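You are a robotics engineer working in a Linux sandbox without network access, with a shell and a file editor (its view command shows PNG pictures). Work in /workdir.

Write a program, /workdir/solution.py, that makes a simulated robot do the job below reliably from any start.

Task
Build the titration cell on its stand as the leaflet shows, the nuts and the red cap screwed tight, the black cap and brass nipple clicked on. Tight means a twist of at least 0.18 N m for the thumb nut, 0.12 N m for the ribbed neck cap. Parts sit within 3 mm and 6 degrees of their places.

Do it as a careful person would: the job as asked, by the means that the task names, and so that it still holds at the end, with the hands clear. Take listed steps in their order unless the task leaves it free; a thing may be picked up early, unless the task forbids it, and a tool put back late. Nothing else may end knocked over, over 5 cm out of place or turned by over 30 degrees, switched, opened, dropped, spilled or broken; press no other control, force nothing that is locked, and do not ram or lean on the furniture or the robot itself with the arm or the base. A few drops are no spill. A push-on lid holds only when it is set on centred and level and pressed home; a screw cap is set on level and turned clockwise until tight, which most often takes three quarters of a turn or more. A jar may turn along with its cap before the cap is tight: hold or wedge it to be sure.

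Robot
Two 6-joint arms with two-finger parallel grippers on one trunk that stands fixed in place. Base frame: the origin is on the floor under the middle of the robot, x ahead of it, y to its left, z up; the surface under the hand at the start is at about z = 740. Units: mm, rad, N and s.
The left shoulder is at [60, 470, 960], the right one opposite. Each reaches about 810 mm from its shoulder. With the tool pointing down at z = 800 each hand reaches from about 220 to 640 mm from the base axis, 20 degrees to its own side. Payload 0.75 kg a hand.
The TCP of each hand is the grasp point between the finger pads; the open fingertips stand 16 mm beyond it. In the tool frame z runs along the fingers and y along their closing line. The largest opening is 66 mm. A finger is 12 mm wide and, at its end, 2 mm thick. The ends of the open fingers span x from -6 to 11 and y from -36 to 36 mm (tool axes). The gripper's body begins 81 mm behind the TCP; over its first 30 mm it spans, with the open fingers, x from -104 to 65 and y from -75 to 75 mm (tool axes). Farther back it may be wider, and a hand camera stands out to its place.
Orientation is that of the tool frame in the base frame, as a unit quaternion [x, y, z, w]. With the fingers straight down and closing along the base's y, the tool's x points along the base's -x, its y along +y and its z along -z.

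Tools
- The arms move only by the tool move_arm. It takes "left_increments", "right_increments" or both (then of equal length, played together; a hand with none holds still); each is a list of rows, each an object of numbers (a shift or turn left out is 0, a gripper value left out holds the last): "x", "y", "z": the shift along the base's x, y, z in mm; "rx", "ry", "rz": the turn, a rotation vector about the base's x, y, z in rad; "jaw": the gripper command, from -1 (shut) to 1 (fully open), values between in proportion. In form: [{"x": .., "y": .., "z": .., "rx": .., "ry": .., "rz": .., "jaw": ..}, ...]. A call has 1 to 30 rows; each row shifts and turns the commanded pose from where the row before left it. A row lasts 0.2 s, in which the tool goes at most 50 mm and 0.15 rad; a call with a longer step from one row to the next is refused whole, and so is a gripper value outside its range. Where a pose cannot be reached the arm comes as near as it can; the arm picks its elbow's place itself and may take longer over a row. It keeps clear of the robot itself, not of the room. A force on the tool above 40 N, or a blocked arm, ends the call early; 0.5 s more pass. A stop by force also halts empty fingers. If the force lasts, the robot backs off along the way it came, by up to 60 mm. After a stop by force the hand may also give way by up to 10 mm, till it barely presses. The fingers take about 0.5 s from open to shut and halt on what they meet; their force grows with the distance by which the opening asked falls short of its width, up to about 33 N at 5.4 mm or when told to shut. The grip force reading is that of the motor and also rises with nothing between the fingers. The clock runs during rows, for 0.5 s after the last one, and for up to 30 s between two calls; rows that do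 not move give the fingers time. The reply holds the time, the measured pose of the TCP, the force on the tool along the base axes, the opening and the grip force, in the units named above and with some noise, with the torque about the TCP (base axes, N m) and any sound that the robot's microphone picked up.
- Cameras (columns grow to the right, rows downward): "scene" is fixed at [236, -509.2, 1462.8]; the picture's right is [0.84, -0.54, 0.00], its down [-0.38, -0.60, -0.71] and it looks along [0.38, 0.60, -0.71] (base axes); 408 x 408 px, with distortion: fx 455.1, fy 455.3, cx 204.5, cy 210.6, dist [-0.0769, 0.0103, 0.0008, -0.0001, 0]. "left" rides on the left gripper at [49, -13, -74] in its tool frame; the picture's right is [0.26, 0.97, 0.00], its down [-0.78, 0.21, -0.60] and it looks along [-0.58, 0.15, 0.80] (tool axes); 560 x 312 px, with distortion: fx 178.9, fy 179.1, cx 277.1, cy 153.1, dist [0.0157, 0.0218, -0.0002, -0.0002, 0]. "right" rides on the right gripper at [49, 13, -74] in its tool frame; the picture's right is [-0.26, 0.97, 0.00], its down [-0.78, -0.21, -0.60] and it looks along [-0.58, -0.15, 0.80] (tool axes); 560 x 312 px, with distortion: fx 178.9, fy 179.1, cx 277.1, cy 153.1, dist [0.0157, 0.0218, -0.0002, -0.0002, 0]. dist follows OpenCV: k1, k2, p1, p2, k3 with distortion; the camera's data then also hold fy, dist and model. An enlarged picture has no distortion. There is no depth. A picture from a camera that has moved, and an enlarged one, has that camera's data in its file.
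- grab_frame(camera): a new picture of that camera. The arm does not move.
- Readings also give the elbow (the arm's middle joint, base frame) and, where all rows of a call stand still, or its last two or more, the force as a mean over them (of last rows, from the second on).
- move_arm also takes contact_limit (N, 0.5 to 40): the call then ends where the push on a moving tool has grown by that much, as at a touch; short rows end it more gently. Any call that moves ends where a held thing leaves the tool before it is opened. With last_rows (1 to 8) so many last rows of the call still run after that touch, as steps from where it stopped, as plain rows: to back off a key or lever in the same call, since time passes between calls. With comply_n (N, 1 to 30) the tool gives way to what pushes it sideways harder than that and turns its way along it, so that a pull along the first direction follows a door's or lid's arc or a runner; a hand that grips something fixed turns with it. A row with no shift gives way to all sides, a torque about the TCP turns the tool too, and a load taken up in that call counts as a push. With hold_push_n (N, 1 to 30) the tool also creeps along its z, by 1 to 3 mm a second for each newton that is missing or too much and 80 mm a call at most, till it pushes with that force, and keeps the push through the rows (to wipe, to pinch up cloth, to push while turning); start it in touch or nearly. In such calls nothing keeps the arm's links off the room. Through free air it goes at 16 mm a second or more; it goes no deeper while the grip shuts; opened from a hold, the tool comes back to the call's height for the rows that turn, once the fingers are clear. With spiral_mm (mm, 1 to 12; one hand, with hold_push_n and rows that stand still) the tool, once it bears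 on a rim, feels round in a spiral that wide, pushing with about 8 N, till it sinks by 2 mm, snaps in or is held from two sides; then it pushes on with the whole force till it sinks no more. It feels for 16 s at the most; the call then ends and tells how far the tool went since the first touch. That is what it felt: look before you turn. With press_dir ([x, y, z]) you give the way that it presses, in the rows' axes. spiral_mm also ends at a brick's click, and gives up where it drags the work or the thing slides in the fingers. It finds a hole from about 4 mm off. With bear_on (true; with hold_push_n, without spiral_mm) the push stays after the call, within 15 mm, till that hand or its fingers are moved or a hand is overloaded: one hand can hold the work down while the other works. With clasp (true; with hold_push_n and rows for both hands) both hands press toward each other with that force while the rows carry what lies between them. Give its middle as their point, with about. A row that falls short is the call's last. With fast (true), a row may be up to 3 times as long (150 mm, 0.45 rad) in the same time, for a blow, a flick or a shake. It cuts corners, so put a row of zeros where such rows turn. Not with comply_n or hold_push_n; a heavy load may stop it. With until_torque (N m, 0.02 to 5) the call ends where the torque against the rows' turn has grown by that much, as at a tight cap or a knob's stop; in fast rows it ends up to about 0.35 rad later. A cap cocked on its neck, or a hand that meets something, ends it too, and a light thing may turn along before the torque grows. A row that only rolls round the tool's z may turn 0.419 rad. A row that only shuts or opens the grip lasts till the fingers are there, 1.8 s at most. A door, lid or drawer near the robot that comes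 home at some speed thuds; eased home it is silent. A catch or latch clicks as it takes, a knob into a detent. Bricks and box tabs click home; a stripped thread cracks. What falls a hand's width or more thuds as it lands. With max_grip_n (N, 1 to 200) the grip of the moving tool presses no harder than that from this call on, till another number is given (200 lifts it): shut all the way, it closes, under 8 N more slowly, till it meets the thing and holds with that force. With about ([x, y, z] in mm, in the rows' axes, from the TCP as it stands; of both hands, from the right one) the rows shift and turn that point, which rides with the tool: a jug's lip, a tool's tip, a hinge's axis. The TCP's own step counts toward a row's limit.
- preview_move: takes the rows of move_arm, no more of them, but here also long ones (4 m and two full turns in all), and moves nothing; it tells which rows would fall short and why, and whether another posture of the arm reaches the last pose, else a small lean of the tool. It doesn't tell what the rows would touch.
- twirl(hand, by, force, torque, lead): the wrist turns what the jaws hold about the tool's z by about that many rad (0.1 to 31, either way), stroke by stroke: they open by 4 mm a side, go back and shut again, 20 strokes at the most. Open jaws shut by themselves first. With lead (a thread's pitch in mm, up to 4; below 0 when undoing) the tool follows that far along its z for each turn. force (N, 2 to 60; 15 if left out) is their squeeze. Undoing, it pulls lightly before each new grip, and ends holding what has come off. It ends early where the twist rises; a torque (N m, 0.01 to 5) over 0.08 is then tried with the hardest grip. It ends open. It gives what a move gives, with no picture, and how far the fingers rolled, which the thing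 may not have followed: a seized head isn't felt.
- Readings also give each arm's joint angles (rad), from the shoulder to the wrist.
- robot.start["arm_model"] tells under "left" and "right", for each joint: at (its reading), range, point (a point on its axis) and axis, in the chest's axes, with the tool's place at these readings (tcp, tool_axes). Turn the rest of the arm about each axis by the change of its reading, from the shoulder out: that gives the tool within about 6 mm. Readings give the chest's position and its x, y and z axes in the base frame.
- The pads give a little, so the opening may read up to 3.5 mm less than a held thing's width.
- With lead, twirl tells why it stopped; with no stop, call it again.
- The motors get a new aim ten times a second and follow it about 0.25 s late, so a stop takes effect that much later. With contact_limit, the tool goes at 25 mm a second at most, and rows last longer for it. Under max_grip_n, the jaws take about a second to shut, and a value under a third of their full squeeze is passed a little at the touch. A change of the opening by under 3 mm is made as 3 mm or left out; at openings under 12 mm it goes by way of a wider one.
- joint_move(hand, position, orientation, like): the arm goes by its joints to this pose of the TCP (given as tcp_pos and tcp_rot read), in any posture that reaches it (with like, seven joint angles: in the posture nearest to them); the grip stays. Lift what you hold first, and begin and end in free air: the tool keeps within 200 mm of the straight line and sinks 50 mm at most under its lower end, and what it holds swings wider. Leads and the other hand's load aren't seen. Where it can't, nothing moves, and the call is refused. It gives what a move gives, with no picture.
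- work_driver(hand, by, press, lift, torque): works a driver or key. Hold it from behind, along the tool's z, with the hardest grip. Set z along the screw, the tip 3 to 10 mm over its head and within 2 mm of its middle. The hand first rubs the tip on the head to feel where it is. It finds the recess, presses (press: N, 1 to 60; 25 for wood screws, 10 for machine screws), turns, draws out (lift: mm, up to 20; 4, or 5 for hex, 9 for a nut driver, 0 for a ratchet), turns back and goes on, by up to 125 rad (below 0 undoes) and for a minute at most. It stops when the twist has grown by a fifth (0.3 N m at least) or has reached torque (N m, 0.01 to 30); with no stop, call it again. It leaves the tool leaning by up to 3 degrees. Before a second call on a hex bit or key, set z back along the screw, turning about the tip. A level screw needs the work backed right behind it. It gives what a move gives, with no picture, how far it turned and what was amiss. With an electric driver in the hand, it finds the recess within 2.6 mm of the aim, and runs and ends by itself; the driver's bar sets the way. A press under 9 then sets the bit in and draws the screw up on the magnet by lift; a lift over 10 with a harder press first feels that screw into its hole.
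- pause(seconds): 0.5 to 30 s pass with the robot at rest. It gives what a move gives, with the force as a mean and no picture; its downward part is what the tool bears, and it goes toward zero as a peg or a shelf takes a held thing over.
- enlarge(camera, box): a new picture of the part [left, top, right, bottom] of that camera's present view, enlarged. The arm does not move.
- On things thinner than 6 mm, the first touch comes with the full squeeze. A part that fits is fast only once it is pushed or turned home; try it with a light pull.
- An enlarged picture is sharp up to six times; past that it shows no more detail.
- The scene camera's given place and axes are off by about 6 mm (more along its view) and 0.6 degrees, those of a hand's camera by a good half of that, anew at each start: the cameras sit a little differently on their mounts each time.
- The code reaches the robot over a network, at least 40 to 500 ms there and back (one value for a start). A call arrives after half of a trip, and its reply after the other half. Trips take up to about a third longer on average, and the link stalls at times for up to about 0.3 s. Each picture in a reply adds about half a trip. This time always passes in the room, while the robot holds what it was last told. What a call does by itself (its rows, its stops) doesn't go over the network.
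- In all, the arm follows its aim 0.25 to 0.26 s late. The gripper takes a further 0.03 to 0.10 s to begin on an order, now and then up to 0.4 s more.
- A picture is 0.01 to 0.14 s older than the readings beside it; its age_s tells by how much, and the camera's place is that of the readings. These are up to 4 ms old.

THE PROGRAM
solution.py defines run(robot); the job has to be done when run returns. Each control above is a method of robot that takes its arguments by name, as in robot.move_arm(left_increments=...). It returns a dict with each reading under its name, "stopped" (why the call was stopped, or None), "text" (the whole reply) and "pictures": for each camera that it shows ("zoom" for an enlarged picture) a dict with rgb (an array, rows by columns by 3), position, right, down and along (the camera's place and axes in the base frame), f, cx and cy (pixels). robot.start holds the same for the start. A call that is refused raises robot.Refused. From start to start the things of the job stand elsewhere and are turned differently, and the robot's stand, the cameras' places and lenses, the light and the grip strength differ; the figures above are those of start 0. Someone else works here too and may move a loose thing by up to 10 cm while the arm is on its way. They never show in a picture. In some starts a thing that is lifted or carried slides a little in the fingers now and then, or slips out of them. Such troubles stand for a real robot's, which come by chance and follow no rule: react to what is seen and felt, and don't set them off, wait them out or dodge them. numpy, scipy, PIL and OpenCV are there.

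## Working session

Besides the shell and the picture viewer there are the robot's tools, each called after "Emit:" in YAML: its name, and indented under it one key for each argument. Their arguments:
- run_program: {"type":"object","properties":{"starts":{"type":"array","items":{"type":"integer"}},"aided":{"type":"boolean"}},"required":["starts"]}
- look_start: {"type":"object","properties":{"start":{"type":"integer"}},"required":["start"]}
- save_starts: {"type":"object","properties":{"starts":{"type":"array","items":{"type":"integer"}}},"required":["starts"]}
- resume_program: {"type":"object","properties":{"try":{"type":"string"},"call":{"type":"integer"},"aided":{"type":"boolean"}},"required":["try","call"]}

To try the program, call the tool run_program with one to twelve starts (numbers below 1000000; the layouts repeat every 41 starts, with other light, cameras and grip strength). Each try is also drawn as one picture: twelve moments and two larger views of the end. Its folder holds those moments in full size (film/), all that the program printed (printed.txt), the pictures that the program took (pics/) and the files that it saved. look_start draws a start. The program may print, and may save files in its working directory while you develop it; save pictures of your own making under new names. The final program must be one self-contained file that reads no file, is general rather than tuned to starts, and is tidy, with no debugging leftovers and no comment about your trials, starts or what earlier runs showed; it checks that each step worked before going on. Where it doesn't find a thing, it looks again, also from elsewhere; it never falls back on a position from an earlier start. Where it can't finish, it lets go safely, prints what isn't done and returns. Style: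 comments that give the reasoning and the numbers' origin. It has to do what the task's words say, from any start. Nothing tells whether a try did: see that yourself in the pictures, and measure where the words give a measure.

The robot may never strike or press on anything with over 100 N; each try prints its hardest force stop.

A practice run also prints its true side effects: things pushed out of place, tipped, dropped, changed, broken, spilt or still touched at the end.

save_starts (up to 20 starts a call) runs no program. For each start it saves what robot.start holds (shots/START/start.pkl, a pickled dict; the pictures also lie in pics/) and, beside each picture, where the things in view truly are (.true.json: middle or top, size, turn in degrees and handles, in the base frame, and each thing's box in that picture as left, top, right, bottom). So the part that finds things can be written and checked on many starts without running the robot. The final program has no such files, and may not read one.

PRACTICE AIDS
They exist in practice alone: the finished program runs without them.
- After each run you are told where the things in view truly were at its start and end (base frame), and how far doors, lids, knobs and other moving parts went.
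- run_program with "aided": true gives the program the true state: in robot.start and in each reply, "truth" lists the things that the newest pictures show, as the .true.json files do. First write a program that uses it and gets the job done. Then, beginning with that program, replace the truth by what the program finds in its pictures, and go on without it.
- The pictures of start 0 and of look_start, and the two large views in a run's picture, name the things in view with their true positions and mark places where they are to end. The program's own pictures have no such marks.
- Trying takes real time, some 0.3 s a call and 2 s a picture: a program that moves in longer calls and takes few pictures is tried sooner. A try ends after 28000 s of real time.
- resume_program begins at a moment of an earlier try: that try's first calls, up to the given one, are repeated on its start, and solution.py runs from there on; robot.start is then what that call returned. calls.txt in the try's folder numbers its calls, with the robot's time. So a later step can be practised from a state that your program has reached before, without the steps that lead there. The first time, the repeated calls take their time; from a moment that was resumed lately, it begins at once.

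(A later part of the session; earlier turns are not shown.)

```bash
cd /workdir; ls; ls src dev | head -150; cat src/90_job*
```

```text
dev
pics
runs
shots
solution.py
src
start0
dev:
__pycache__
aid.py
att.py
attic
bardrop.py
bardrop2.py
barturn.py
bp.py
build.py
calib.py
cock.py
cock2.py
core.py
ctx.sh
dims.py
dropplot.py
drops.py
dropstat.py
dropstat2.py
endview.py
endview2.py
far.py
fitdims.py
fits.py
go.py
grid.py
harness.py
held.py
hyst.py
kin.py
land.py
land2.py
lint.py
live.py
loose.py
margins.py
mont.py
off.py
offl.py
parts.py
pitch.py
poke0.py
pour.py
predrop.py
pv.py
rec.py
refit.py
rel.py
seatstat.py
slides.py
sm.py
sm.sh
standtrack.py
stub.py
sub.py
sur.py
sv.py
trial.py
tries.py
vis.py

src:
10_geometry.py
20_parts.py
30_belief.py
40_arm.py
50_vision.py
60_bench.py
70_find.py
80_skills.py
82_fasten.py
90_job.py


# ----------------------------------------------------------------------------
# The job.
# ----------------------------------------------------------------------------

class Job(Fitter):
    def __init__(self, robot):
        super().__init__(robot)
        self.to_do, self.flaws = [*POCKETS, *LOOSE, *HOLES], set()

    # --- when something is amiss ---

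    def confirm(self, thing):
        """Looks at the stand, the tray or the rack from above. If it is not where it was,
        its outline is sought as far as it may have been moved, which is 10 cm."""
        p, R = thing.p, thing.R
        family, middle = [t for t in self.family(thing) if t in self.things], thing.point(0, 0, thing.kind.top / 2)
        thing.loosen([3, 3, 0, 0, 0, 0.03])
        for view in self.overlook(middle, thing.kind.radius + 15, tilt=0.45, distance=300):
            if self.fit(view, *family):
                return
        guesses = [(None, p, rz(angle) @ R) for angle in np.arange(-0.75, 0.8, 0.15)]
        for swung in (0, 0.6, -0.6):
            for view in self.overlook(middle, thing.kind.radius + 110, None, swung, 0.3, distance=360):
                if self.try_out(view, thing, guesses, [35, 35, 0.05, 0, 0, 0.05]):
                    return
        thing.put(None, p, R, lying_spread(thing.kind, R))
        self.find(thing)

    def stuck_in(self, thing, slot):
        """Looks whether a thing sits in a seat or a pocket, perhaps high, or cocked in
        its mouth. What one view suggests, the next has to bear out."""
        leans = [np.eye(3)] + [turn(size * rz(k * np.pi / 3)[0]) for size in (0.25, 0.5) for k in range(6)]
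        base, at, entry, foot, last = slot.base, slot.at, slot.entry, thing.kind.foot * EZ, thing.pose()
        turned = rz(bearing(base.pose()[1].T @ last[1][:, 0]))
        guesses = ([(base, at + (entry - 4) * EZ + foot - W @ foot, W @ turned) for W in leans]
                   + [(base, at + height * EZ, turned) for height in np.arange(0, entry - 4, 6)])
        middle = base.point(*at + (thing.kind.top + entry) / 2 * EZ)
        size, found = thing.body().size, False
        for swung, tilt in ((0, 0.8), (0.7, 0.5), (-0.7, 0.5), (0.3, 0.2)):
            for view in self.overlook(middle, size + 12, None, swung, tilt, distance=190 + size):
                if found and self.fit(view, thing, least=0.48):
                    return True
                found = self.try_out(view, thing, guesses, [1.5, 1.5, 3, 0.07, 0.07, 0])
        thing.put(None, *last, np.zeros(6))
        return False

    def recover(self, thing, seat):
        """Finds out how things stand after a hitch: whether the stand is still in its
        place, how the thing is held, or else where it has got to."""
        stand, holder = self.named["stand"], next((arm for arm in self.arms if thing.parent is arm and arm.held), None)
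        for arm in self.arms:
            if arm is not holder:
                arm.let_go()
        if holder or thing is stand:
            self.confirm(stand)
            if holder and not self.refit(holder, thing):
                self.put_down(thing)
            return
        # What was let go near its pocket or its seat has most likely dropped into that.
        last, rest = thing.pose(), [t for t in self.things if t is not thing]
        slots = [slot for slot in (thing.home, seat) if slot and norm((slot.pose()[0] - last[0])[:2]) < 40]
        if thing.parent in self.arms:
            self.things = rest
            thing.put(None, *last, np.zeros(6))
        self.confirm(stand)
        self.things = rest
        self.save("lost")
        for slot in slots:
            if slot is thing.home:
                self.confirm(slot.base)
            if thing.kind is STIR_BAR and slot is seat:
                # The cup's mouth is 62 mm wide, and its wall hides much of what lies in it.
                thing.put(seat.base, seat.at - seat.R[:, 2] * STIR_BAR.top / 2, seat.R, np.zeros(6))
            elif not self.stuck_in(thing, slot):
                continue
            self.things.append(thing)
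            return
        self.find(thing, fallen=True)

    def persist(self, thing, seat, step):
        """Does a step until it tells that it has worked."""
        hitch = None
        for _ in range(8):
            try:
                if hitch:
                    self.recover(thing, seat)
                hitch = None
                if step():
                    return
                self.log("AGAIN", thing.name)
            except Hitch as new:
                self.log("LOST", thing.name, new)
                hitch = new
        raise Trouble("the %s does not come right: %s" % (thing.name, hitch or "it is not as it should be"))

    # --- the stand's place ---

    def workplace(self, stand):
        """Screwing needs an upright hand, which cannot reach the middle of the bench.
        Returns the nearest place for the stand where it can, and what lies in the way."""
        home, R = stand.pose()
        screws = [R @ (*at, 190) for at in (*POSTS, NECK)]
        foot = STAND.skin[STAND.skin[:, 2] < 12][::2] @ R.T
        others = [(t, t.body()) for t in self.things if t.parent is None and t is not stand]

        places = []
        for x, y in itertools.product(range(360, 540, 10), range(0, 170, 10)):
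            p = np.array([x, y, TABLE])
            cost = (sum(self.effort(p + at, 0).min() for at in screws)
                    + self.effort(p + 150 * EZ, 0.1).min()       # one hand reaches into the cup,
                    + self.effort(p + 200 * EZ, 0.6).max())      # and both reach the top of the cell
            places.append((cost + 0.02 * norm(p - home), p))
        best = 100, None, None
        for cost, p in sorted(places, key=lambda place: place[0]):
            if cost < best[0]:
                swept = np.vstack([foot + at for at in np.linspace(home, p, 2 + int(norm(p - home) / 20))[1:]])
                near = [t for t, body in others if body.clearance(swept, 20) < 20]
                cost += sum(4 if t.name in LOOSE else np.inf for t in near)
                best = min(best, (cost, p, near), key=lambda place: place[0])
        self.log("workplace", best[0], home, best[1], [t.name for t in best[2] or ()])
        if best[1] is None:
            raise Trouble("there is no place for the stand within reach")
        return best[1:]

    def drag(self, stand, place):
        """Slides the stand by the wall of its ring, which is low enough not to tip it."""
        ways = []
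        for arm, tilt in itertools.product(self.arms, self.TILTS):
            room = Room(self, arm, self.things, alone=True)
            for ease, hand in self.grasps(arm, stand, STAND.grip, tilt, 50):
                there = self.ease(room, compose((place, stand.R), hand), 10, 50)
                ways.append((min(ease, there) - 2 * tilt, arm, hand))
        _, arm, hand = max(ways, key=lambda way: way[0])
        self.grasp(arm, stand, STAND.grip, hand)
        (goal, R), force = compose((place, stand.R), hand), 9
        # The stand's friction is 14 N or more, and a pull that is too strong would carry it too
        # far. So it goes in legs of 35 mm, and the pull grows whenever a leg falls short.
        while force < 30 and (short := (goal - arm.pose()[0]) * [1, 1, 0]) @ unit(place - stand.p) > 4:
            leg, way = min(norm(short), 35), unit(short)
            self.log("   drag", force, short, arm.force)
            lag = -self.steer(arm, (goal - short + leg * way, R), 6, learn=0, push=force * way) @ way
            if force > 17 and lag > leg - 1.5:
                break      # the arm is at its limit, and needs a new hold
            force += 3 * (lag > 4)
        arm.relax()
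        arm.jaw(STAND.grip.width + 10)
        stand.put(None, np.r_[(arm.pose()[0] - stand.R @ hand[0])[:2], TABLE], stand.R, [4, 4, 0.05, 0, 0, 0.1])
        self.rise(arm, 50)
        self.confirm(stand)
        self.log("dragged", stand.p - place, bearing(stand.R[:, 0]) / DEG)

    def pull_near(self, stand):
        place, in_the_way = self.workplace(stand)
        track = [Body(STAND.solids, p, stand.R) for p in np.linspace(stand.p, place, 4)]
        for thing in in_the_way:
            self.persist(thing, None, lambda: self.put_down(thing, track) or True)
        if norm(stand.p - place) > 12:
            self.drag(stand, place)
        return norm(stand.p - place) <= 12

    # --- the steps ---

    def drop_in(self, bar, seat, along):
        """Lets the bar go 36 mm over the bottom, which is as deep in the cup as the fingers can open."""
        cup, drop = seat.base, 36
        turns = [rz(along - bearing(cup.pose()[1][:, 0]) + end) @ ry(side * np.pi / 2)
                 for end in (0, np.pi) for side in (1, -1)]
        way = self.fetch(bar, [Seat(cup, seat.at + drop * EZ - R[:, 2] * bar.kind.top / 2, seat.entry + 4 - drop, R,
                                    keyed=True, play=4) for R in turns])
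        arm, over, hold = way.arm, way.seat, (bar.p, bar.R)
        spin = self.line_up(arm, bar, over)
        # The fingers hide most of the bar, so its hold is better known from the taking.
        bar.put(arm, *hold, self.SLIDE)
        self.sink(arm, self.hand_for(bar, over, spin, 0), (over.entry, 20, 10, 4, 0), 1.0)
        self.log("bar at", cup.body().local(bar.point(0, 0, 12.5)), arm.force)
        arm.jaw(bar.grip.width + over.play)
        bar.put(cup, over.at - drop * EZ, over.R, np.zeros(6))
        self.rise(arm, over.entry + 10)

    def lay_in(self, bar, seat):
        """The stir bar is to lie in the middle of the cup, along the line of the posts. No finger
        reaches the bottom, so a bar that has bounced astray stays so, and the rest is built."""
        cup, stand = seat.base, self.named["stand"]
        if bar.parent is not cup:
            self.drop_in(bar, seat, bearing(stand.R[:, 0]))
        bar.loosen([5, 5, 0.05, 0, 0, 0.2])
        seen = any(self.fit(view, bar, cup) for swung in (0, 0.6, -0.6)
                   for view in self.overlook(cup.point(0, 0, 20), 30, None, swung, distance=230))
        off, axis = bar.point(0, 0, bar.kind.top / 2) - seat.pose()[0], bar.pose()[1][:, 2]
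        self.log("SEATED bar", seen, off @ stand.R, np.arcsin(axis @ stand.R[:, 1]) / DEG)
        if not seen or norm(off) > 3 or abs(axis @ stand.R[:, 1]) > np.sin(6 * DEG):
            self.flaws.add("the stir bar is not seen within 3 mm and 6 degrees of its place in the cup")
        return True

    def seal(self, gasket, seat, bed):
        """Fitting the gasket may turn the cup, so the bar gets another look before the head hides it."""
        return self.place(gasket, seat) and self.lay_in(self.named["stir bar"], bed)

    def steps(self):
        """The leaflet's steps 2 to 11: what to do with which part, its seat, and more.
        The entries are the lengths by which two parts overlap."""
        t = self.named
        stand, cup, head = t["stand"], t["cup"], t["head"]
        for ordinal, at in zip(("first", "second"), POSTS):
            yield self.place, ordinal + " spacer", Seat(stand, (*at, 40), 107)
        yield self.place, "cup", Seat(stand, (0, 0, 40), 12)
        # The bar goes in before the gasket narrows the cup's mouth.
        bed = Seat(cup, (0, 0, 7.5), 68, ry(np.pi / 2))
        yield self.lay_in, "stir bar", bed
        # Where the far side of the gasket's skirt (6 deep) meets the rim it yields unfelt, while the near
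        # side stops the hand; so the first try errs to where a miss is felt. After that any landing
        # counts as within, as a fingertip may meet the rim just as early, and the look afterwards decides.
        yield self.seal, "gasket", Seat(cup, (0, 0, 75), 6 + 1 + self.WITHIN, past=1), bed
        yield self.place, "head", Seat(stand, (0, 0, 119.6), 27.4, keyed=True)
        # The torques leave 0.1 N m for the reading's noise and the wrist's own friction.
        for ordinal, at in zip(("first", "second"), POSTS):
            yield self.screw_on, ordinal + " nut", Seat(stand, (*at, 133.6), 13.4), 0.3
        yield self.place, "septum", Seat(head, (*NECK, 28), -SEPTUM.foot)
        yield self.screw_on, "red cap", Seat(head, (*NECK, 17), 16), 0.22
        # The red cap bars the right hand from the yellow port, which therefore gets
        # the sleeve that is nearest to the left hand.
        sleeves = {"yellow": "first sleeve", "blue": "second sleeve", "green": "third sleeve"}
        for colour, name in sleeves.items():
            yield self.place, name, Seat(head, (*PORTS[colour], 14), -SLEEVE.foot)
        # The far ports come first, so that the hand need not reach over tall parts.
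        for name, colour in (("generator", "blue"), ("indicator", "yellow"), ("gas inlet", "green")):
            yield self.place, name, Seat(t[sleeves[colour]], (0, 0, SLEEVE.top), -t[name].kind.foot)
        yield self.click_on, "nipple", Seat(t["gas inlet"], (0, 0, 19.8), 8), Grip((12.9, 24.8), 5.8)
        yield self.click_on, "black cap", Seat(t["indicator"], (0, 0, 23.75), 8), Grip((17, 21), 6)
        yield self.place, "bead tube", Seat(t["generator"], (0, 0, GENERATOR.top), -BEAD_TUBE.foot)
        yield self.place, "stopper", Seat(t["bead tube"], (0, 0, BEAD_TUBE.top), -STOPPER.foot)

    def fit_part(self, do, name, seat, *more):
        thing = self.named[name]
        self.left.snapped = self.right.snapped = False
        self.persist(thing, seat, lambda: do(thing, seat, *more))
        self.to_do.remove(name)

    def work(self):
        self.survey()
        stand = self.named["stand"]
        self.persist(stand, None, lambda: self.pull_near(stand))
        for step in self.steps():
            self.fit_part(*step)

    def withdraw(self):
        """Sets down what a hand still holds, and takes both hands clear."""
        for thing in self.things:
            if thing.parent in self.arms and thing.parent.held:
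                with contextlib.suppress(Trouble):
                    self.put_down(thing)
        for arm in self.arms:
            with contextlib.suppress(Trouble):
                arm.let_go()
                self.park(arm)


def run(robot):
    job = Job(robot)
    try:
        job.work()
    except Exception as trouble:      # whatever the cause, the hands have to let go and come clear
        job.flaws.add("%s; not fitted: %s" % (trouble, ", ".join(job.to_do)))
    job.withdraw()
    print("Not done: %s." % "; ".join(job.flaws) if job.flaws else "The titration cell is built.")
```

```bash
cd /workdir; cat src/80_skills*
```

```text
# ----------------------------------------------------------------------------
# Planning: which hand takes a part, how, and by way of which place.
# ----------------------------------------------------------------------------

def on_bench(kind, place, R, keyed=False):
    """Seats on the bench top. A round thing on its side gets two, as a hand may have it by either half."""
    at = np.r_[place[:2] - R[:2] @ kind.skin.mean(0), TABLE - (kind.skin @ R[2]).min()]
    return [Seat(None, at, 4, R @ rz(half), keyed) for half in (0, np.pi)[:1 + (lean(R) > 0.3)]]


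def squared(kind, hand):
    """The same hold on a round thing, but with its y along the fingers' closing line."""
    return hand if kind.keyed else compose((np.zeros(3), rz(np.pi / 2 - bearing(hand[1][:, 1]))), hand)


def overhang(grip, R):
    """How far the fingers travel along their own line, in and out, at a ring or a wide thing
    that does not stand level. Moving straight up or down, one would catch its upper half."""
    return 25 if (grip.wall or grip.width > 40) and abs(R[2, 2]) < 0.94 else 0


# A way to bring a thing to a seat; `hand` is the hand's pose in the thing's axes. Its ease is 12 at best.
Way = collections.namedtuple("Way", "ease arm grip hand seat")
NO_WAY = Way(-25.0, None, None, None, None)


class Planner(Finder):
    TILTS = np.array([0, 10, 20, 28, 35, 41, 46, 51, 57]) * DEG
    SWINGS = np.array([0, 12, -12, 25, -25, 40, -40, 55, -55, 75, -75]) * DEG

    def ease(self, room, pose, gap, rise):
        """How good a place for the hand, and the way up from it, is: clearance up to 6 mm,
        less strain. The fingers' model is on the stout side and may just graze something."""
        postures, spare = [room.arm.solve(*raised(pose, height)) for height in (0, rise / 2, rise)], 6.0
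        strain = max(map(room.arm.strain, postures))
        for q in postures:
            if strain == np.inf or (spare := room.left(q, gap, spare)) < -0.3:
                return -np.inf
        return min(spare, 8 * spare - 7) - strain

    def grasps(self, arm, thing, grip, tilt, rise):
        """Ways to take a thing at this tilt, the easiest first: their ease, and the hand."""
        room, pose = Room(self, arm, skip=[] if thing.kind.keyed else [thing], alone=True), thing.pose()
        ahead, axis, ways = bearing(thing.point(*grip.at, 0) - arm.shoulder), pose[1][:, 2], []
        turns = [(ahead + swung, tilt, 0) for swung in self.SWINGS]
        if abs(axis[2]) < 0.94:
            # What lies or leans is taken across its axis; a wide thing also from aslant, by 0.6 rad.
            turns = itertools.product((bearing(axis), bearing(-axis)), {tilt, -tilt},
                                      (0, 0.6, -0.6) if thing.kind.radius > 30 else (0,))
        floor = pose[0][2] + (thing.kind.skin @ pose[1][2]).min()
        for azimuth, slant, clock in turns:
            R = turn(clock * axis) @ tool(azimuth, slant)
            for place in grip.places(pose[1].T @ R):
                # The fingertips stay 1.2 mm over what the thing rests on.
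                p = thing.point(*place)
                p += R[:, 2] * max(floor + 1.2 + 5 * norm(R[:2, 2]) - (p + R @ [3.5, 0, 16])[2], 0) / R[2, 2]
                ease = self.ease(room, (p, R), grip.width + 10, rise)
                if grip.wall and thing.parent:
                    # A ring that sits cocked is taken at its high side, lest the tips pinch what bears it.
                    ease -= grip.wall * norm(axis[:2]) - pose[1][2, :2] @ place[:2]
                ways.append((ease - 0.5 * abs(wrap(azimuth - ahead)) - abs(clock), compose(inverse(pose), (p, R))))
        return sorted(ways, key=lambda way: -way[0])

    def setting(self, thing, seat, hold=None):
        """The ease of the best turn of a thing in its seat, and that turn, for an
        arm, a grip and a hand's pose: those given, or those that now hold it."""
        arm, grip, hand = hold or thing.hold()
        room = Room(self, arm, skip=[thing], alone=True, berth=0 if seat.base else 12)
        pose, hand = seat.pose(), squared(thing.kind, hand)
        ahead = bearing(pose[0] - arm.shoulder) - bearing(pose[1] @ hand[1][:, 1]) + np.pi / 2
        swings = [wrap(-ahead)] if seat.keyed else self.SWINGS if seat.base else np.arange(-165, 170, 15) * DEG
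        # On the bench, or if the grip has come out low, the fingertips may land first, by up to 4 mm.
        hover = 4 if thing.parent is arm or not seat.base else 0
        poses = {swung: raised(compose(seat.pose(ahead + swung), hand), hover) for swung in swings}
        return max((self.ease(room, pose, grip.width + seat.play, seat.entry + 25) - 0.5 * abs(swung),
                    ahead + swung) for swung, pose in poses.items())

    def plan(self, thing, seats):
        """The way that suits both the taking and the setting best."""
        kind, best = thing.kind, NO_WAY
        if thing.parent in self.arms:
            holds = [(6.0, *thing.hold())]
        else:
            # A wide thing, held off its middle, turns in a tilted grip more readily.
            holds = [(ease - (8 if kind.radius > 30 else 2) * tilt, arm, grip, hand)
                     for arm, grip, tilt in itertools.product(self.arms, kind.grips, self.TILTS) for ease, hand in
                     self.grasps(arm, thing, grip, tilt, 30 - kind.foot)[:None if kind.keyed else 4]]
        for (ease, *hold), seat in itertools.product(sorted(holds, key=lambda hold: -hold[0]), seats):
            if ease + 6 > best.ease:
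                way = Way(ease + self.setting(thing, seat, hold)[0], *hold, seat)
                best = max(best, way, key=lambda way: way.ease)
        return best

    def effort(self, p, tilt):
        """For each arm, the strain of a hand at this point."""
        return np.array([min(arm.strain(arm.solve(p, tool(bearing(p - arm.shoulder), tilt))), 100)
                         for arm in self.arms])

    def free_places(self, thing, ends, avoid=()):
        """Places on the bench with some 45 mm of room round the thing, the best first: two
        for each choice of the hands that take it from, or bring it to, the ends."""
        bodies, room = [t.body() for t in self.things if t is not thing] + list(avoid), thing.body().size + 45
        grid = np.array([[x, y, TABLE + 5] for x in range(290, 600, 20) for y in range(-280, 480, 20)])
        free = np.array([min(body.clearance(p[None], room) for body in bodies) - room for p in grid])
        here = np.array([self.effort(p + 20 * EZ, 0) for p in grid])
        there = [np.min([self.effort(end + 30 * EZ, tilt) + 6 * tilt for tilt in self.TILTS], 0) for end in ends]
        places = []
        for hands in itertools.product((0, 1), repeat=len(ends)):
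            worth = free - 0.02 * norm(grid - ends[0]) - 2 * sum(here[:, i] + e[i] for i, e in zip(hands, there))
            for handicap in (0, 10):
                places.append((worth.max() - handicap, grid[worth.argmax()]))
                worth[norm(grid - places[-1][1]) < 50] = -np.inf
        return [p for worth, p in sorted(places, key=lambda place: -place[0]) if worth > -100]

    def detour(self, thing, seats):
        """The best two ways, to a place on the bench and on from there to one of the seats."""
        kind, now, best = thing.kind, (thing.parent, thing.p, thing.R), (NO_WAY, NO_WAY)
        turns = [(rz(heading * DEG) @ rest, lean(rest) > 1) for rest in kind.rests() if lean(rest) < 2.2
                 for heading in range(0, 360, 30 if lean(rest) > 1 else 360)]
        for place in self.free_places(thing, [thing.pose()[0], seats[0].pose()[0]]):
            for R, keyed in turns:
                first = self.plan(thing, on_bench(kind, place, R, keyed))
                if first.arm:
                    # Supposing it lay there:
                    spin = self.setting(thing, first.seat, (first.arm, first.grip, first.hand))[1]
                    thing.parent, (thing.p, thing.R) = None, first.seat.pose(spin)
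                    best = max(best, (first, self.plan(thing, seats)), key=lambda ways: sum(w.ease for w in ways))
                    thing.parent, thing.p, thing.R = now
            if min(way.ease for way in best) > -2:
                break
        return best


# ----------------------------------------------------------------------------
# Handling: taking a part, and setting it into its seat.
# ----------------------------------------------------------------------------

class Hands(Planner):
    # How far a thing may have slid between the pads: along them, and turning about the closing line.
    SLIDE = np.array([2.5, 0.1, 3.5, 0.005, 0.03, 0.005])
    # A part that bears on a rim seems to sink by up to 3 mm, as it and the hand give way. Deeper, it is within.
    WITHIN = 3.5

    def steer(self, arm, goal, step=4.0, **options):
        """Straight to the goal. Returns by how much the hand has missed it."""
        path = arm.line(arm.pose(), goal, step)
        if path is None:
            raise Hitch("the %s hand cannot reach its goal" % arm.side)
        arm.follow(path, **options)
        return arm.pose()[0] - goal[0]

    def sink(self, arm, goal, heights, within):
        """Steps down through these heights over the goal. A joint that turns back
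        crosses its friction and misses by some mm, so a hand that is not within
        so many mm sideways rises and comes down anew."""
        for _ in range(4):
            for height in heights:
                miss = self.steer(arm, raised(goal, height), 6)
                self.log("   sink %.1f" % height, miss, arm.force)
            if norm(miss[:2]) < within:
                break
            within, heights = 1.2 * within, heights[-1] + np.array([14, 7, 3, 0])

    def reach(self, arm, goal, within):
        """Sinks onto the goal; the last 3 mm go by halves, as the joints move in jerks."""
        self.sink(arm, goal, (12, 7, 3), within)
        for share in (0.35, 0, 0, 0):
            high = arm.pose()[0][2] - goal[0][2]
            if high > 0.8:
                self.steer(arm, raised(goal, share * high))

    def rise(self, arm, height):
        self.steer(arm, raised(arm.pose(), height), 6, learn=0.3)

    def see(self, camera, thing, *others, least=0.4):
        return self.fit(camera.shoot(thing.body().corners, 10), thing, *others, least=least)

    def expect(self, camera, thing):
        if not self.see(camera, thing):
            raise Hitch("it is not where it was")

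    def grasp(self, arm, thing, grip, hand):
        """Brings the fingers down round the thing and shuts them."""
        self.park(arm.other)
        rise, run_in = min(max(thing.kind.top - grip.band[0] + 25, 40), 60), overhang(grip, thing.pose()[1])
        hand = backed(hand, run_in)
        while rise > 25 and arm.solve(*raised(compose(thing.pose(), hand), rise)) is None:
            rise -= 8
        self.go(arm, arm.solve(*raised(compose(thing.pose(), hand), rise)), jaw=grip.width + 10)
        # A light tray or rack slides a little whenever a part is taken from it.
        root = thing.supports()[-1]
        root.loosen([2, 2, 0, 0, 0, 0.02 * root.kind.keyed])
        self.expect(arm.camera, thing)
        self.steer(arm, raised(compose(thing.pose(), hand), 20), 8)
        self.expect(arm.camera, thing)
        goal = compose(thing.pose(), hand)
        self.reach(arm, goal, 2.5)
        if run_in:
            self.steer(arm, backed(goal, -run_in))
        arm.jaw(0)
        self.log("grasped", thing.name, arm.gap, grip.width, arm.pose()[0] - goal[0], arm.force)
        if not max(grip.width - 4.5, 0.5) < arm.gap < grip.width + 3:
            arm.jaw(grip.width + 10)
            raise Hitch("the fingers missed it")
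        arm.held = arm.gap

    def take(self, thing, way):
        """Lifts a thing clear of a pocket, a hole or its seat, and of low things near it."""
        arm, grip, kind = way.arm, way.grip, thing.kind
        if thing.parent is arm:
            return
        lift = 28 - kind.foot if lean(thing.pose()[1]) < 1 else 28
        if thing.parent is way.seat.base:
            lift = max(lift, way.seat.entry + 12)
        self.grasp(arm, thing, grip, way.hand)
        thing.grip = grip
        thing.hand_to(arm, [1, 0.3, 1, 0.015, 0.03, 0.015])
        # The pads have drawn it to the middle between them, and square to them.
        local = np.r_[grip.at - np.sign(thing.p[1]) * grip.wall * unit(thing.R[1, :2]), grip.band[0] + 4]
        held = (thing.p + thing.R @ local) * [1, 0, 1]
        R = swing(thing.R[:, 2], unit(thing.R[:, 2] * [1, 0, 1])) @ thing.R
        thing.p, thing.R = inverse(squared(kind, inverse((held - R @ local, R))))
        self.rise(arm, lift)
        self.log("lifted", arm.gap, arm.force)

    def refit(self, arm, thing):
        """Seeks a held thing that has turned between the pads. True if it is found."""
        pads = np.array([3.5, 0, 11])
        guesses = [(arm, pads + ry(a) @ (thing.p - pads), ry(a) @ thing.R) for a in np.arange(-90, 91, 10) * DEG]
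        view = arm.camera.shoot(arm.point(*pads)[None], thing.body().size + 20)
        found = self.try_out(view, thing, guesses, [3.5, 0.3, 4.5, 0.01, 0.08, 0.01])
        if not found:
            thing.put(*guesses[len(guesses) // 2], self.SLIDE)
        return found

    def hand_for(self, thing, seat, spin, height):
        """The hand's pose that has the held thing so high over its seat."""
        return compose(raised(seat.pose(spin), height), inverse((thing.p, thing.R)))

    def measure(self, arm, thing, seat, spread):
        """Fits the seat's parts and the held thing in both hands' cameras."""
        chain = seat.base.supports()
        chain[-1].loosen([0.4, 0.4, 0, 0, 0, 0.004])
        thing.loosen(spread)
        around = np.array([thing.point(0, 0, thing.kind.foot - 8), thing.point(0, 0, min(thing.kind.top, 20))])
        seat_seen = thing_seen = False
        for camera in (arm.other.camera, arm.camera):
            view = camera.shoot(around, thing.kind.radius + 20)
            placed = self.fit(view, *chain, judged=len(chain))
            seat_seen |= placed
            # Without the seat, an error of the other arm would be laid on the thing.
            thing_seen |= (placed or camera is arm.camera) and self.fit(view, thing)
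        if not (seat_seen and thing_seen):
            raise Hitch("it has slid in the fingers" if seat_seen else "its seat is not where it was")

    def line_up(self, arm, thing, seat):
        """Holds the thing just over its seat, measured from two sides. Returns its turn."""
        spin = self.setting(thing, seat)[1]
        self.park(arm.other)
        self.go(arm, arm.solve(*self.hand_for(thing, seat, spin, seat.entry + 16)))
        mouth = seat.pose()[0] + (seat.entry + thing.kind.foot + 8) * EZ
        seated = arm.bodies(arm.solve(*self.hand_for(thing, seat, spin, 0)))
        self.vantage(arm.other, mouth, [thing.body(), seat.base.body()], thing.kind.radius + 22,
                     [mouth - arm.camera.pose()[0]], seated)
        self.measure(arm, thing, seat, self.SLIDE)
        return spin

    def lower(self, arm, thing, seat, spin, aside, press):
        """Feels its way down. Returns how high over its seat the thing stays."""
        def goal(height):
            p, R = self.hand_for(thing, seat, spin, height)
            return p + aside, R

        self.sink(arm, goal(seat.entry), (10, 6.5, 3.5), 2.0)
        free, height = arm.force[2], seat.entry + 3.5
        above = thing.pose()[0][2] - seat.pose()[0][2]
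        while True:
            careful = above > seat.entry - 6 or above < 7
            height = min(height, above) - 2.0 if careful else max(above - 16, 4)
            self.steer(arm, goal(height), learn=0)
            above = thing.pose()[0][2] - seat.pose()[0][2]
            self.log("   lower %.1f %.1f" % (height, above), arm.pose()[0] - goal(height)[0], arm.force)
            limit = 4.0 if above > seat.entry - self.WITHIN else press
            if arm.force[2] - free > limit or height < above - 2 - limit or above < -4:
                return above

    def insert(self, arm, thing, seat, spin, press):
        """Lowers the thing into its seat; where it lands on the rim, it rises, is
        measured anew and is tried a little to another side."""
        (hand, R), within = arm.pose(), seat.entry - self.WITHIN
        # The tries go round by the golden angle, so that none is like an earlier one. Every
        # other one starts nearer to the hand, as a tilted hand yields outward when it touches.
        tries = [(0.7 * (k > 1) * rz(2.4 * k)[:, 0] - k % 2 * R[:, 2] * [2, 2, 0], within) for k in range(14)]
        if seat.past:
            tries.insert(0, (seat.past * unit((thing.pose()[0] - hand) * [1, 1, 0]), within - 3))
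        for aside, deep in tries:
            above = self.lower(arm, thing, seat, spin, aside, press)
            if above < deep:
                return above
            self.steer(arm, self.hand_for(thing, seat, spin, seat.entry + 13), learn=0.3)
            self.measure(arm, thing, seat, [0.5, 0.1, 1, 0.02, 0.03, 0.005])
        raise Hitch("it does not go into its place")

    def release(self, arm, thing, seat, spin, above=0.0):
        arm.jaw(thing.grip.width + seat.play)
        thing.put(seat.base, seat.at + above * EZ, rz(spin) @ seat.R, [0.5, 0.5, 0.5, 0.01, 0.01, 0.01])
        if run_out := overhang(thing.grip, seat.R):
            self.steer(arm, backed(arm.pose(), run_out))
        self.rise(arm, min(thing.kind.top - thing.grip.band[0] + 20, 40))

    def shift(self, thing, way):
        """Brings a thing to a seat on the bench."""
        arm, seat = way.arm, way.seat
        self.take(thing, way)
        spin = self.setting(thing, seat)[1]
        self.go(arm, arm.solve(*self.hand_for(thing, seat, spin, 25)))
        thing.loosen(self.SLIDE)
        self.see(arm.camera, thing)
        self.lower(arm, thing, seat, spin, np.zeros(3), 3.0)
        arm.relax()
        self.release(arm, thing, seat, spin)
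        thing.put(None, thing.p, thing.R, lying_spread(thing.kind, thing.R))
        self.expect(arm.camera, thing)

    def put_down(self, thing, avoid=()):
        """Brings a thing to a free place on the bench. Where the hand cannot turn it
        to any side that it rests on, it is let go leaning on its foot."""
        places = self.free_places(thing, [thing.pose()[0]], avoid)
        for R in thing.kind.rests() + [ry(angle) for angle in (1.2, 0.8, 0.4, 0)]:
            way = self.plan(thing, [seat for place in places for seat in on_bench(thing.kind, place, R)])
            if way.arm:
                return self.shift(thing, way)
        raise Trouble("no hand can set the %s down" % thing.name)

    def fetch(self, thing, seats):
        """Takes a thing so that it can be set into one of the seats, if need be
        after setting it down elsewhere or on another side. Returns the way."""
        for _ in range(8):
            way = self.plan(thing, seats)
            first, second = self.detour(thing, seats) if way.ease < -5 else (NO_WAY, NO_WAY)
            self.log("plan", thing.name, *[(round(w.ease), w.arm.side, round(lean(-w.hand[1]) / DEG)) for w in (way, first, second) if w.arm])
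            if way.arm and min(first.ease, second.ease) < way.ease + 3:
                # Once it is in the hand, the plan is made anew for the hold as it has come out.
                if thing.parent is way.arm:
                    return way
                self.take(thing, way)
            elif first.arm:
                self.shift(thing, first)
            else:
                break
        raise Trouble("no hand can bring the %s to its place" % thing.name)

    def seated(self, thing, seat, cameras=(), within=1.5):
        """True if a thing sits level in its seat, no more than so many mm too high,
        as the cameras measure it or, with none given, as it was last seen."""
        if thing.parent is not seat.base:
            return False
        if cameras:
            thing.loosen([1, 1, 2, 0.04, 0.04, 0])
            # Seen along its axis, a cocked part looks as if it were seated; so all have to agree.
            if not all(self.see(camera, thing, *seat.base.supports()[:2], least=0.48) for camera in cameras):
                raise Hitch("it is not in its place")
        off = thing.p - seat.at
        self.log("SEATED", thing.name, off, lean(thing.R) / DEG)
        if off[2] < -1 - within:
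            raise Hitch("its seat is bare")      # what was taken for it is the rim that should bear it
        if norm(off[:2]) > 2.5 or off[2] > within or lean(thing.R) > 5 * DEG:
            return False
        # It bears on its seat, unless a thread or a catch holds it up.
        thing.put(seat.base, thing.p - (within <= 1.5) * off[2] * EZ,
                  rz(bearing(thing.R[:, 0])), [0.3, 0.3, 0.15, 0.001, 0.001, 0.005 * thing.kind.keyed])
        return True

    def place(self, thing, seat, within=1.5, press=5.0):
        """Sets a thing into its seat, unless it is there. True if it then sits well."""
        if self.seated(thing, seat, (), within):
            return True
        arm = self.fetch(thing, [seat]).arm
        spin = self.line_up(arm, thing, seat)
        self.save(thing.name + " over")
        above = self.insert(arm, thing, seat, spin, press)
        self.release(arm, thing, seat, spin, np.clip(above, 0, within) if within > 1.5 else 0)
        return self.seated(thing, seat, [arm.other.camera, arm.camera], within)
```

```bash
cd /workdir; cat src/60_bench*; cat dev/poke0.py
```

```text
# ----------------------------------------------------------------------------
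# The bench: what stands where, how a hand gets somewhere, where to look from.
# ----------------------------------------------------------------------------

# The play of a part in a pocket or a hole.
SLOT_SPREAD = [0.6, 0.6, 0.2, 0.015, 0.015, 0]


def compose(a, b):
    return a[0] + a[1] @ b[0], a[1] @ b[1]


def inverse(a):
    return -a[0] @ a[1], a[1].T


def raised(pose, height):
    return pose[0] + height * EZ, pose[1]


def backed(pose, length):
    """A hand drawn back along its fingers."""
    return pose[0] - length * pose[1][:, 2], pose[1]


class Seat:
    """Where a part belongs, on another or (with no base) on the bench, and how far
    above that it comes free. keyed: it may not be turned about the vertical.
    play: by how much the fingers open there.  past: how far beyond it, as seen from
    the hand, a first try is aimed, which has to get 3 mm deeper than the others."""

    def __init__(self, base, at, entry, R=np.eye(3), keyed=False, play=8.0, past=0.0):
        self.base, self.at, self.entry, self.R = base, np.array(at, float), entry, R
        self.keyed, self.play, self.past = keyed, play, past

    def pose(self, spin=0.0):
        p, R = self.base.pose() if self.base else (np.zeros(3), np.eye(3))
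        return p + R @ self.at, rz(bearing(R[:, 0]) + spin) @ self.R


class Room:
    """What one hand, and what it carries, has to keep clear of. alone: for planning a
    place of work, which the other arm will leave.  berth: more room round all things."""
    # The robot keeps its arms apart, and off its trunk (which ends at x = 160), by
    # their readings; these may be 25 mm off.
    ARMS_APART, TRUNK = 25, 170

    def __init__(self, bench, arm, skip=(), also=(), alone=False, berth=0):
        self.arm, self.berth, self.trunk = arm, berth, self.TRUNK + 15 * alone
        things = [t for t in bench.things if t not in skip]
        self.standing = [t.body() for t in things if not t.rides_on(arm)]
        self.other = [] if alone else arm.other.bodies() + list(also)
        self.cargo = [t.kind.skin @ t.R.T + t.p for t in things if t.parent is arm]

    def left(self, q, gap=None, far=25.0):
        """The clearance at these joint readings, if it is under `far`."""
        arm, aside = self.arm, EY * (self.arm.gap if gap is None else gap) / 2
        p, R = arm.pose(q)
        P = np.vstack([FINGER_SKIN + aside, FINGER_SKIN * [1, -1, 1] - aside, PALM_SKIN, *self.cargo]) @ R.T + p
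        forearm = np.linspace(*arm.chain(arm.bent(q))[3][2:4], 8)
        far = min(far, P[:, 2].min() - TABLE, P[:, 0].min() - self.trunk)
        for bodies, extra in ((self.standing, self.berth), (self.other, self.ARMS_APART)):
            for body in bodies:
                if norm(body.middle - p) < body.size + 280:
                    far = body.clearance(P, far + extra) - extra
                if body.corners[:, 2].max() > forearm[:, 2].min() - 100:
                    far = body.clearance(forearm, far + extra + LINK.radius) - extra - LINK.radius
        return far


class Bench:
    def __init__(self, robot):
        self.robot, self.belief = robot, Belief()
        self.named, self.things = {}, []      # all things, and those whose place is known
        self.left, self.right = self.arms = [Arm(robot, self.belief, side) for side in ("left", "right")]
        self.left.other, self.right.other = self.right, self.left
        self.scene = Camera(robot, self.belief, "scene", self.arms)
        for arm in self.arms:
            arm.camera = Camera(robot, self.belief, arm.side, self.arms, arm)
            arm.anchor()

    def add(self, name, kind, home=None):
        """A thing in its pocket or hole, or else about the middle of the bench."""
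        thing = self.named[name] = Thing(self.belief, name, kind, home)
        thing.put(*((home.base, home.at) if home else (None, (480, 50, TABLE))), np.eye(3), SLOT_SPREAD)
        return thing

    def family(self, thing):
        return [t for t in self.named.values() if t.rides_on(thing)]

    # --- moving ---

    def rest(self, arm):
        """High up at its own side, clear of the other arm's work."""
        return arm.solve(np.array([330, -arm.sign * 330, 1020.0]), tool(arm.sign * 0.5, 0.2))

    def shaft(self, arm, room, q):
        """Ways straight up from a posture, by rising height, that are no tighter than it."""
        ways, start, spare = [[q]], arm.pose(q), room.left(q)
        least = min(max(spare - 2.5, min(spare - 1, -1.5)), 12)
        for height in (30, 60, 100, 150, 210):
            last = arm.pose(ways[-1][-1])
            # Where the arm is too short to rise straight, the hand draws back as it rises.
            for back in (0, 20, 50):
                goal = last[0] + back * unit(arm.shoulder - last[0]) * [1, 1, 0]
                leg = arm.line(last, (np.r_[goal[:2], start[0][2] + height], start[1]), 12)
                if leg and min(room.left(s) for s in leg) > least:
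                    ways.append(ways[-1] + leg)
                    break
            else:
                break
        return ways

    def back_out(self, arm, room):
        """A short move out of a tight place, in the direction that gains the most room."""
        p, R = arm.pose()
        legs = [arm.line((p, R), (p + 25 * unit(way), R), 6)
                for way in itertools.product((0, -1, 1), (0, -1, 1), (1, 0)) if any(way)]
        if any(legs) and room.left(arm.q) < 12:
            arm.follow(max(filter(None, legs), key=lambda leg: np.mean([room.left(q) for q in leg])), learn=0)

    def go(self, arm, goal, jaw=None):
        """Up as far as need be, across with 18 mm to spare, and down to the goal."""
        if goal is None:
            raise Hitch("the %s hand cannot reach its goal" % arm.side)
        room, best = Room(self, arm), (2.0, None)
        gap = max(arm.gap, jaw or 0)

        def routes():
            yield [arm.q], [], [goal]
            ups, downs = self.shaft(arm, room, arm.q), self.shaft(arm, room, goal)
            pairs = sorted(itertools.product(ups, downs), key=lambda pair: len(pair[0]) + len(pair[1]))
            yield from ((up, [], down) for up, down in pairs[1:])
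            yield from ((up, [self.rest(arm)], down) for up, down in pairs)

        for up, via, down in routes():
            stops, spare = [up[-1], *via, down[-1]], 18.0
            across = [q for a, b in zip(stops, stops[1:]) for q in arm.joint_path(a, b, 25)]
            for q in [up[-1], *across[::-1]]:
                spare = room.left(q, gap, spare)
                if spare <= best[0]:
                    break
            else:
                best = spare, (up, across, down)
                if spare >= 18:
                    break
        if best[1] is None:
            self.back_out(arm, room)
            raise Hitch("the %s arm has no free way" % arm.side)
        up, across, down = best[1]
        if len(up) > 1:
            arm.follow(up[1:], learn=0)
        arm.follow(arm.eased(across), jaw=jaw)
        if len(down) > 1:
            arm.follow(arm.eased(down[-2::-1]))

    def park(self, arm):
        if abs(arm.q - self.rest(arm)).max() > 0.1:
            self.go(arm, self.rest(arm))

    # --- looking ---

    def blockers(self, view, skip=()):
        return view.hands + [t.body() for t in self.things if t not in skip]

    def vantage(self, arm, target, bodies, radius, unlike=(), also=(), near=190):
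        """Goes where its camera sees most of the bodies within `radius` of the
        target, from a side unlike the given sight lines. False if nowhere."""
        room, camera, options = Room(self, arm, also=also), arm.camera, []
        jaw = None if arm.held else OPENING
        blockers = [b for b in room.standing + room.other[:5] if norm(b.middle - target) < b.size + 250]
        sight = camera.R @ SIGHT
        for swung, tilt, distance in itertools.product(
                (0, -0.35, 0.35, -0.7, 0.7), (0.2, 0.45, 0.7, 0.9, 1.1), (near, near + 45, near + 100)):
            R = tool(bearing(target - arm.shoulder) + swung, tilt)
            q = arm.solve(target - R @ (camera.p + sight * distance), R)
            if q is not None:
                novelty = min([norm(np.cross(R @ sight, unit(line))) for line in unlike] + [0.9])
                worth = novelty * np.sin(1.2 * tilt + 0.6) * (near / distance) ** 0.5 - 0.02 * arm.strain(q)
                options.append((worth - 0.03 * abs(q - arm.q).max(), q, target - R @ sight * distance))
        best, best_q = 0.0, None
        for worth, q, eye in sorted(options, key=lambda option: -option[0]):
            if worth > best and room.left(q, jaw) >= 22:
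                share = 1.0
                for body in bodies:
                    P, _, N = body.edges(eye, 2 + radius / 10)
                    P = (P + 0.05 * N + 0.8 * unit(eye - P))[norm(P - target) < radius]
                    P = P[~body.hides(eye, P)]
                    count = len(P)
                    for blocker in blockers:
                        P = P[~blocker.hides(eye, P)]
                    share *= (len(P) + 1) / (count + 1)
                if worth * share > best:
                    best, best_q = worth * share, q
        if best_q is not None:
            self.go(arm, best_q, jaw)
        return best_q is not None

    def fit(self, view, *things, judged=1, least=0.4, starts=3):
        """Lays the things on the view. True, and learnt from, if the first so many
        show edges along at least this share of their outline."""
        view.refresh()
        fit = Fit(view, things, self.blockers(view, things)).run(starts)
        count = fit.count[:judged]
        good = count.sum() >= 12 and fit.support[:judged] @ count > least * count.sum()
        if good:
            fit.accept()
        return good

    def try_out(self, view, thing, guesses, spread):
        """Fits a thing from the best of some guesses (parent, p, R). True if it is there."""
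        def merit(guess):
            thing.put(*guess, spread)
            fit = Fit(view, [thing], self.blockers(view, [thing])).run(2)
            # By chance, an outline lies on some edge along about a third of its length.
            return (fit.support[0] - 0.35) * fit.count[0]

        view.refresh()
        thing.put(*max(guesses, key=merit), spread)
        return self.fit(view, thing, least=0.48)
from go import *
def bar_truth(g,cup):
    r=g.robot.grab_frame(camera='scene'); T={t['name']:t for t in r['truth']}
    for cam in ('left','right'):
        if 'small stir bar' in T and 'cell cup' in T: break
        r=g.robot.grab_frame(camera=cam); T.update({t['name']:t for t in r['truth']})
    if 'small stir bar' not in T: return None
    b,c=T['small stir bar'],T['cell cup']; return np.subtract(b['centre'],c['centre'])[:2],b['yaw']-90
def setup(robot,run):
    g=resume(robot,run,'stir_bar'); g.stop=None
    rod,cup,bar=(g.named[n] for n in ('gas inlet','cup','stir bar'))
    seat=Seat(cup,(0,0,3+1.8-rod.kind.foot),70)
    arm=g.fetch(rod,[seat]).arm; spin=g.line_up(arm,rod,seat)
    def at(xy,h=0):
        p,R=g.hand_for(rod,seat,spin,h); return p+np.r_[xy,0],R
    def tip(): return rod.point(0,0,rod.kind.foot)-cup.point(0,0,3)
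    return g,arm,rod,cup,bar,at,tip
def state(bar,cup): return (bar.point(0,0,12.5)-cup.pose()[0])[:2],unit(bar.pose()[1][:2,2])
def look(g,arm,bar,cup,rod):
    bar.loosen([3,3,0.05,0,0,0.2]); ok=[]
    for cam in (arm.other.camera,arm.camera):
        v=cam.shoot(cup.point(0,0,12)[None],36); ok+=[g.fit(v,cup,cup.parent),g.fit(v,rod),g.fit(v,bar)]
    c,u=state(bar,cup); g.log('LOOK',ok,c,bearing(u)/DEG,'truth',bar_truth(g,cup))
```

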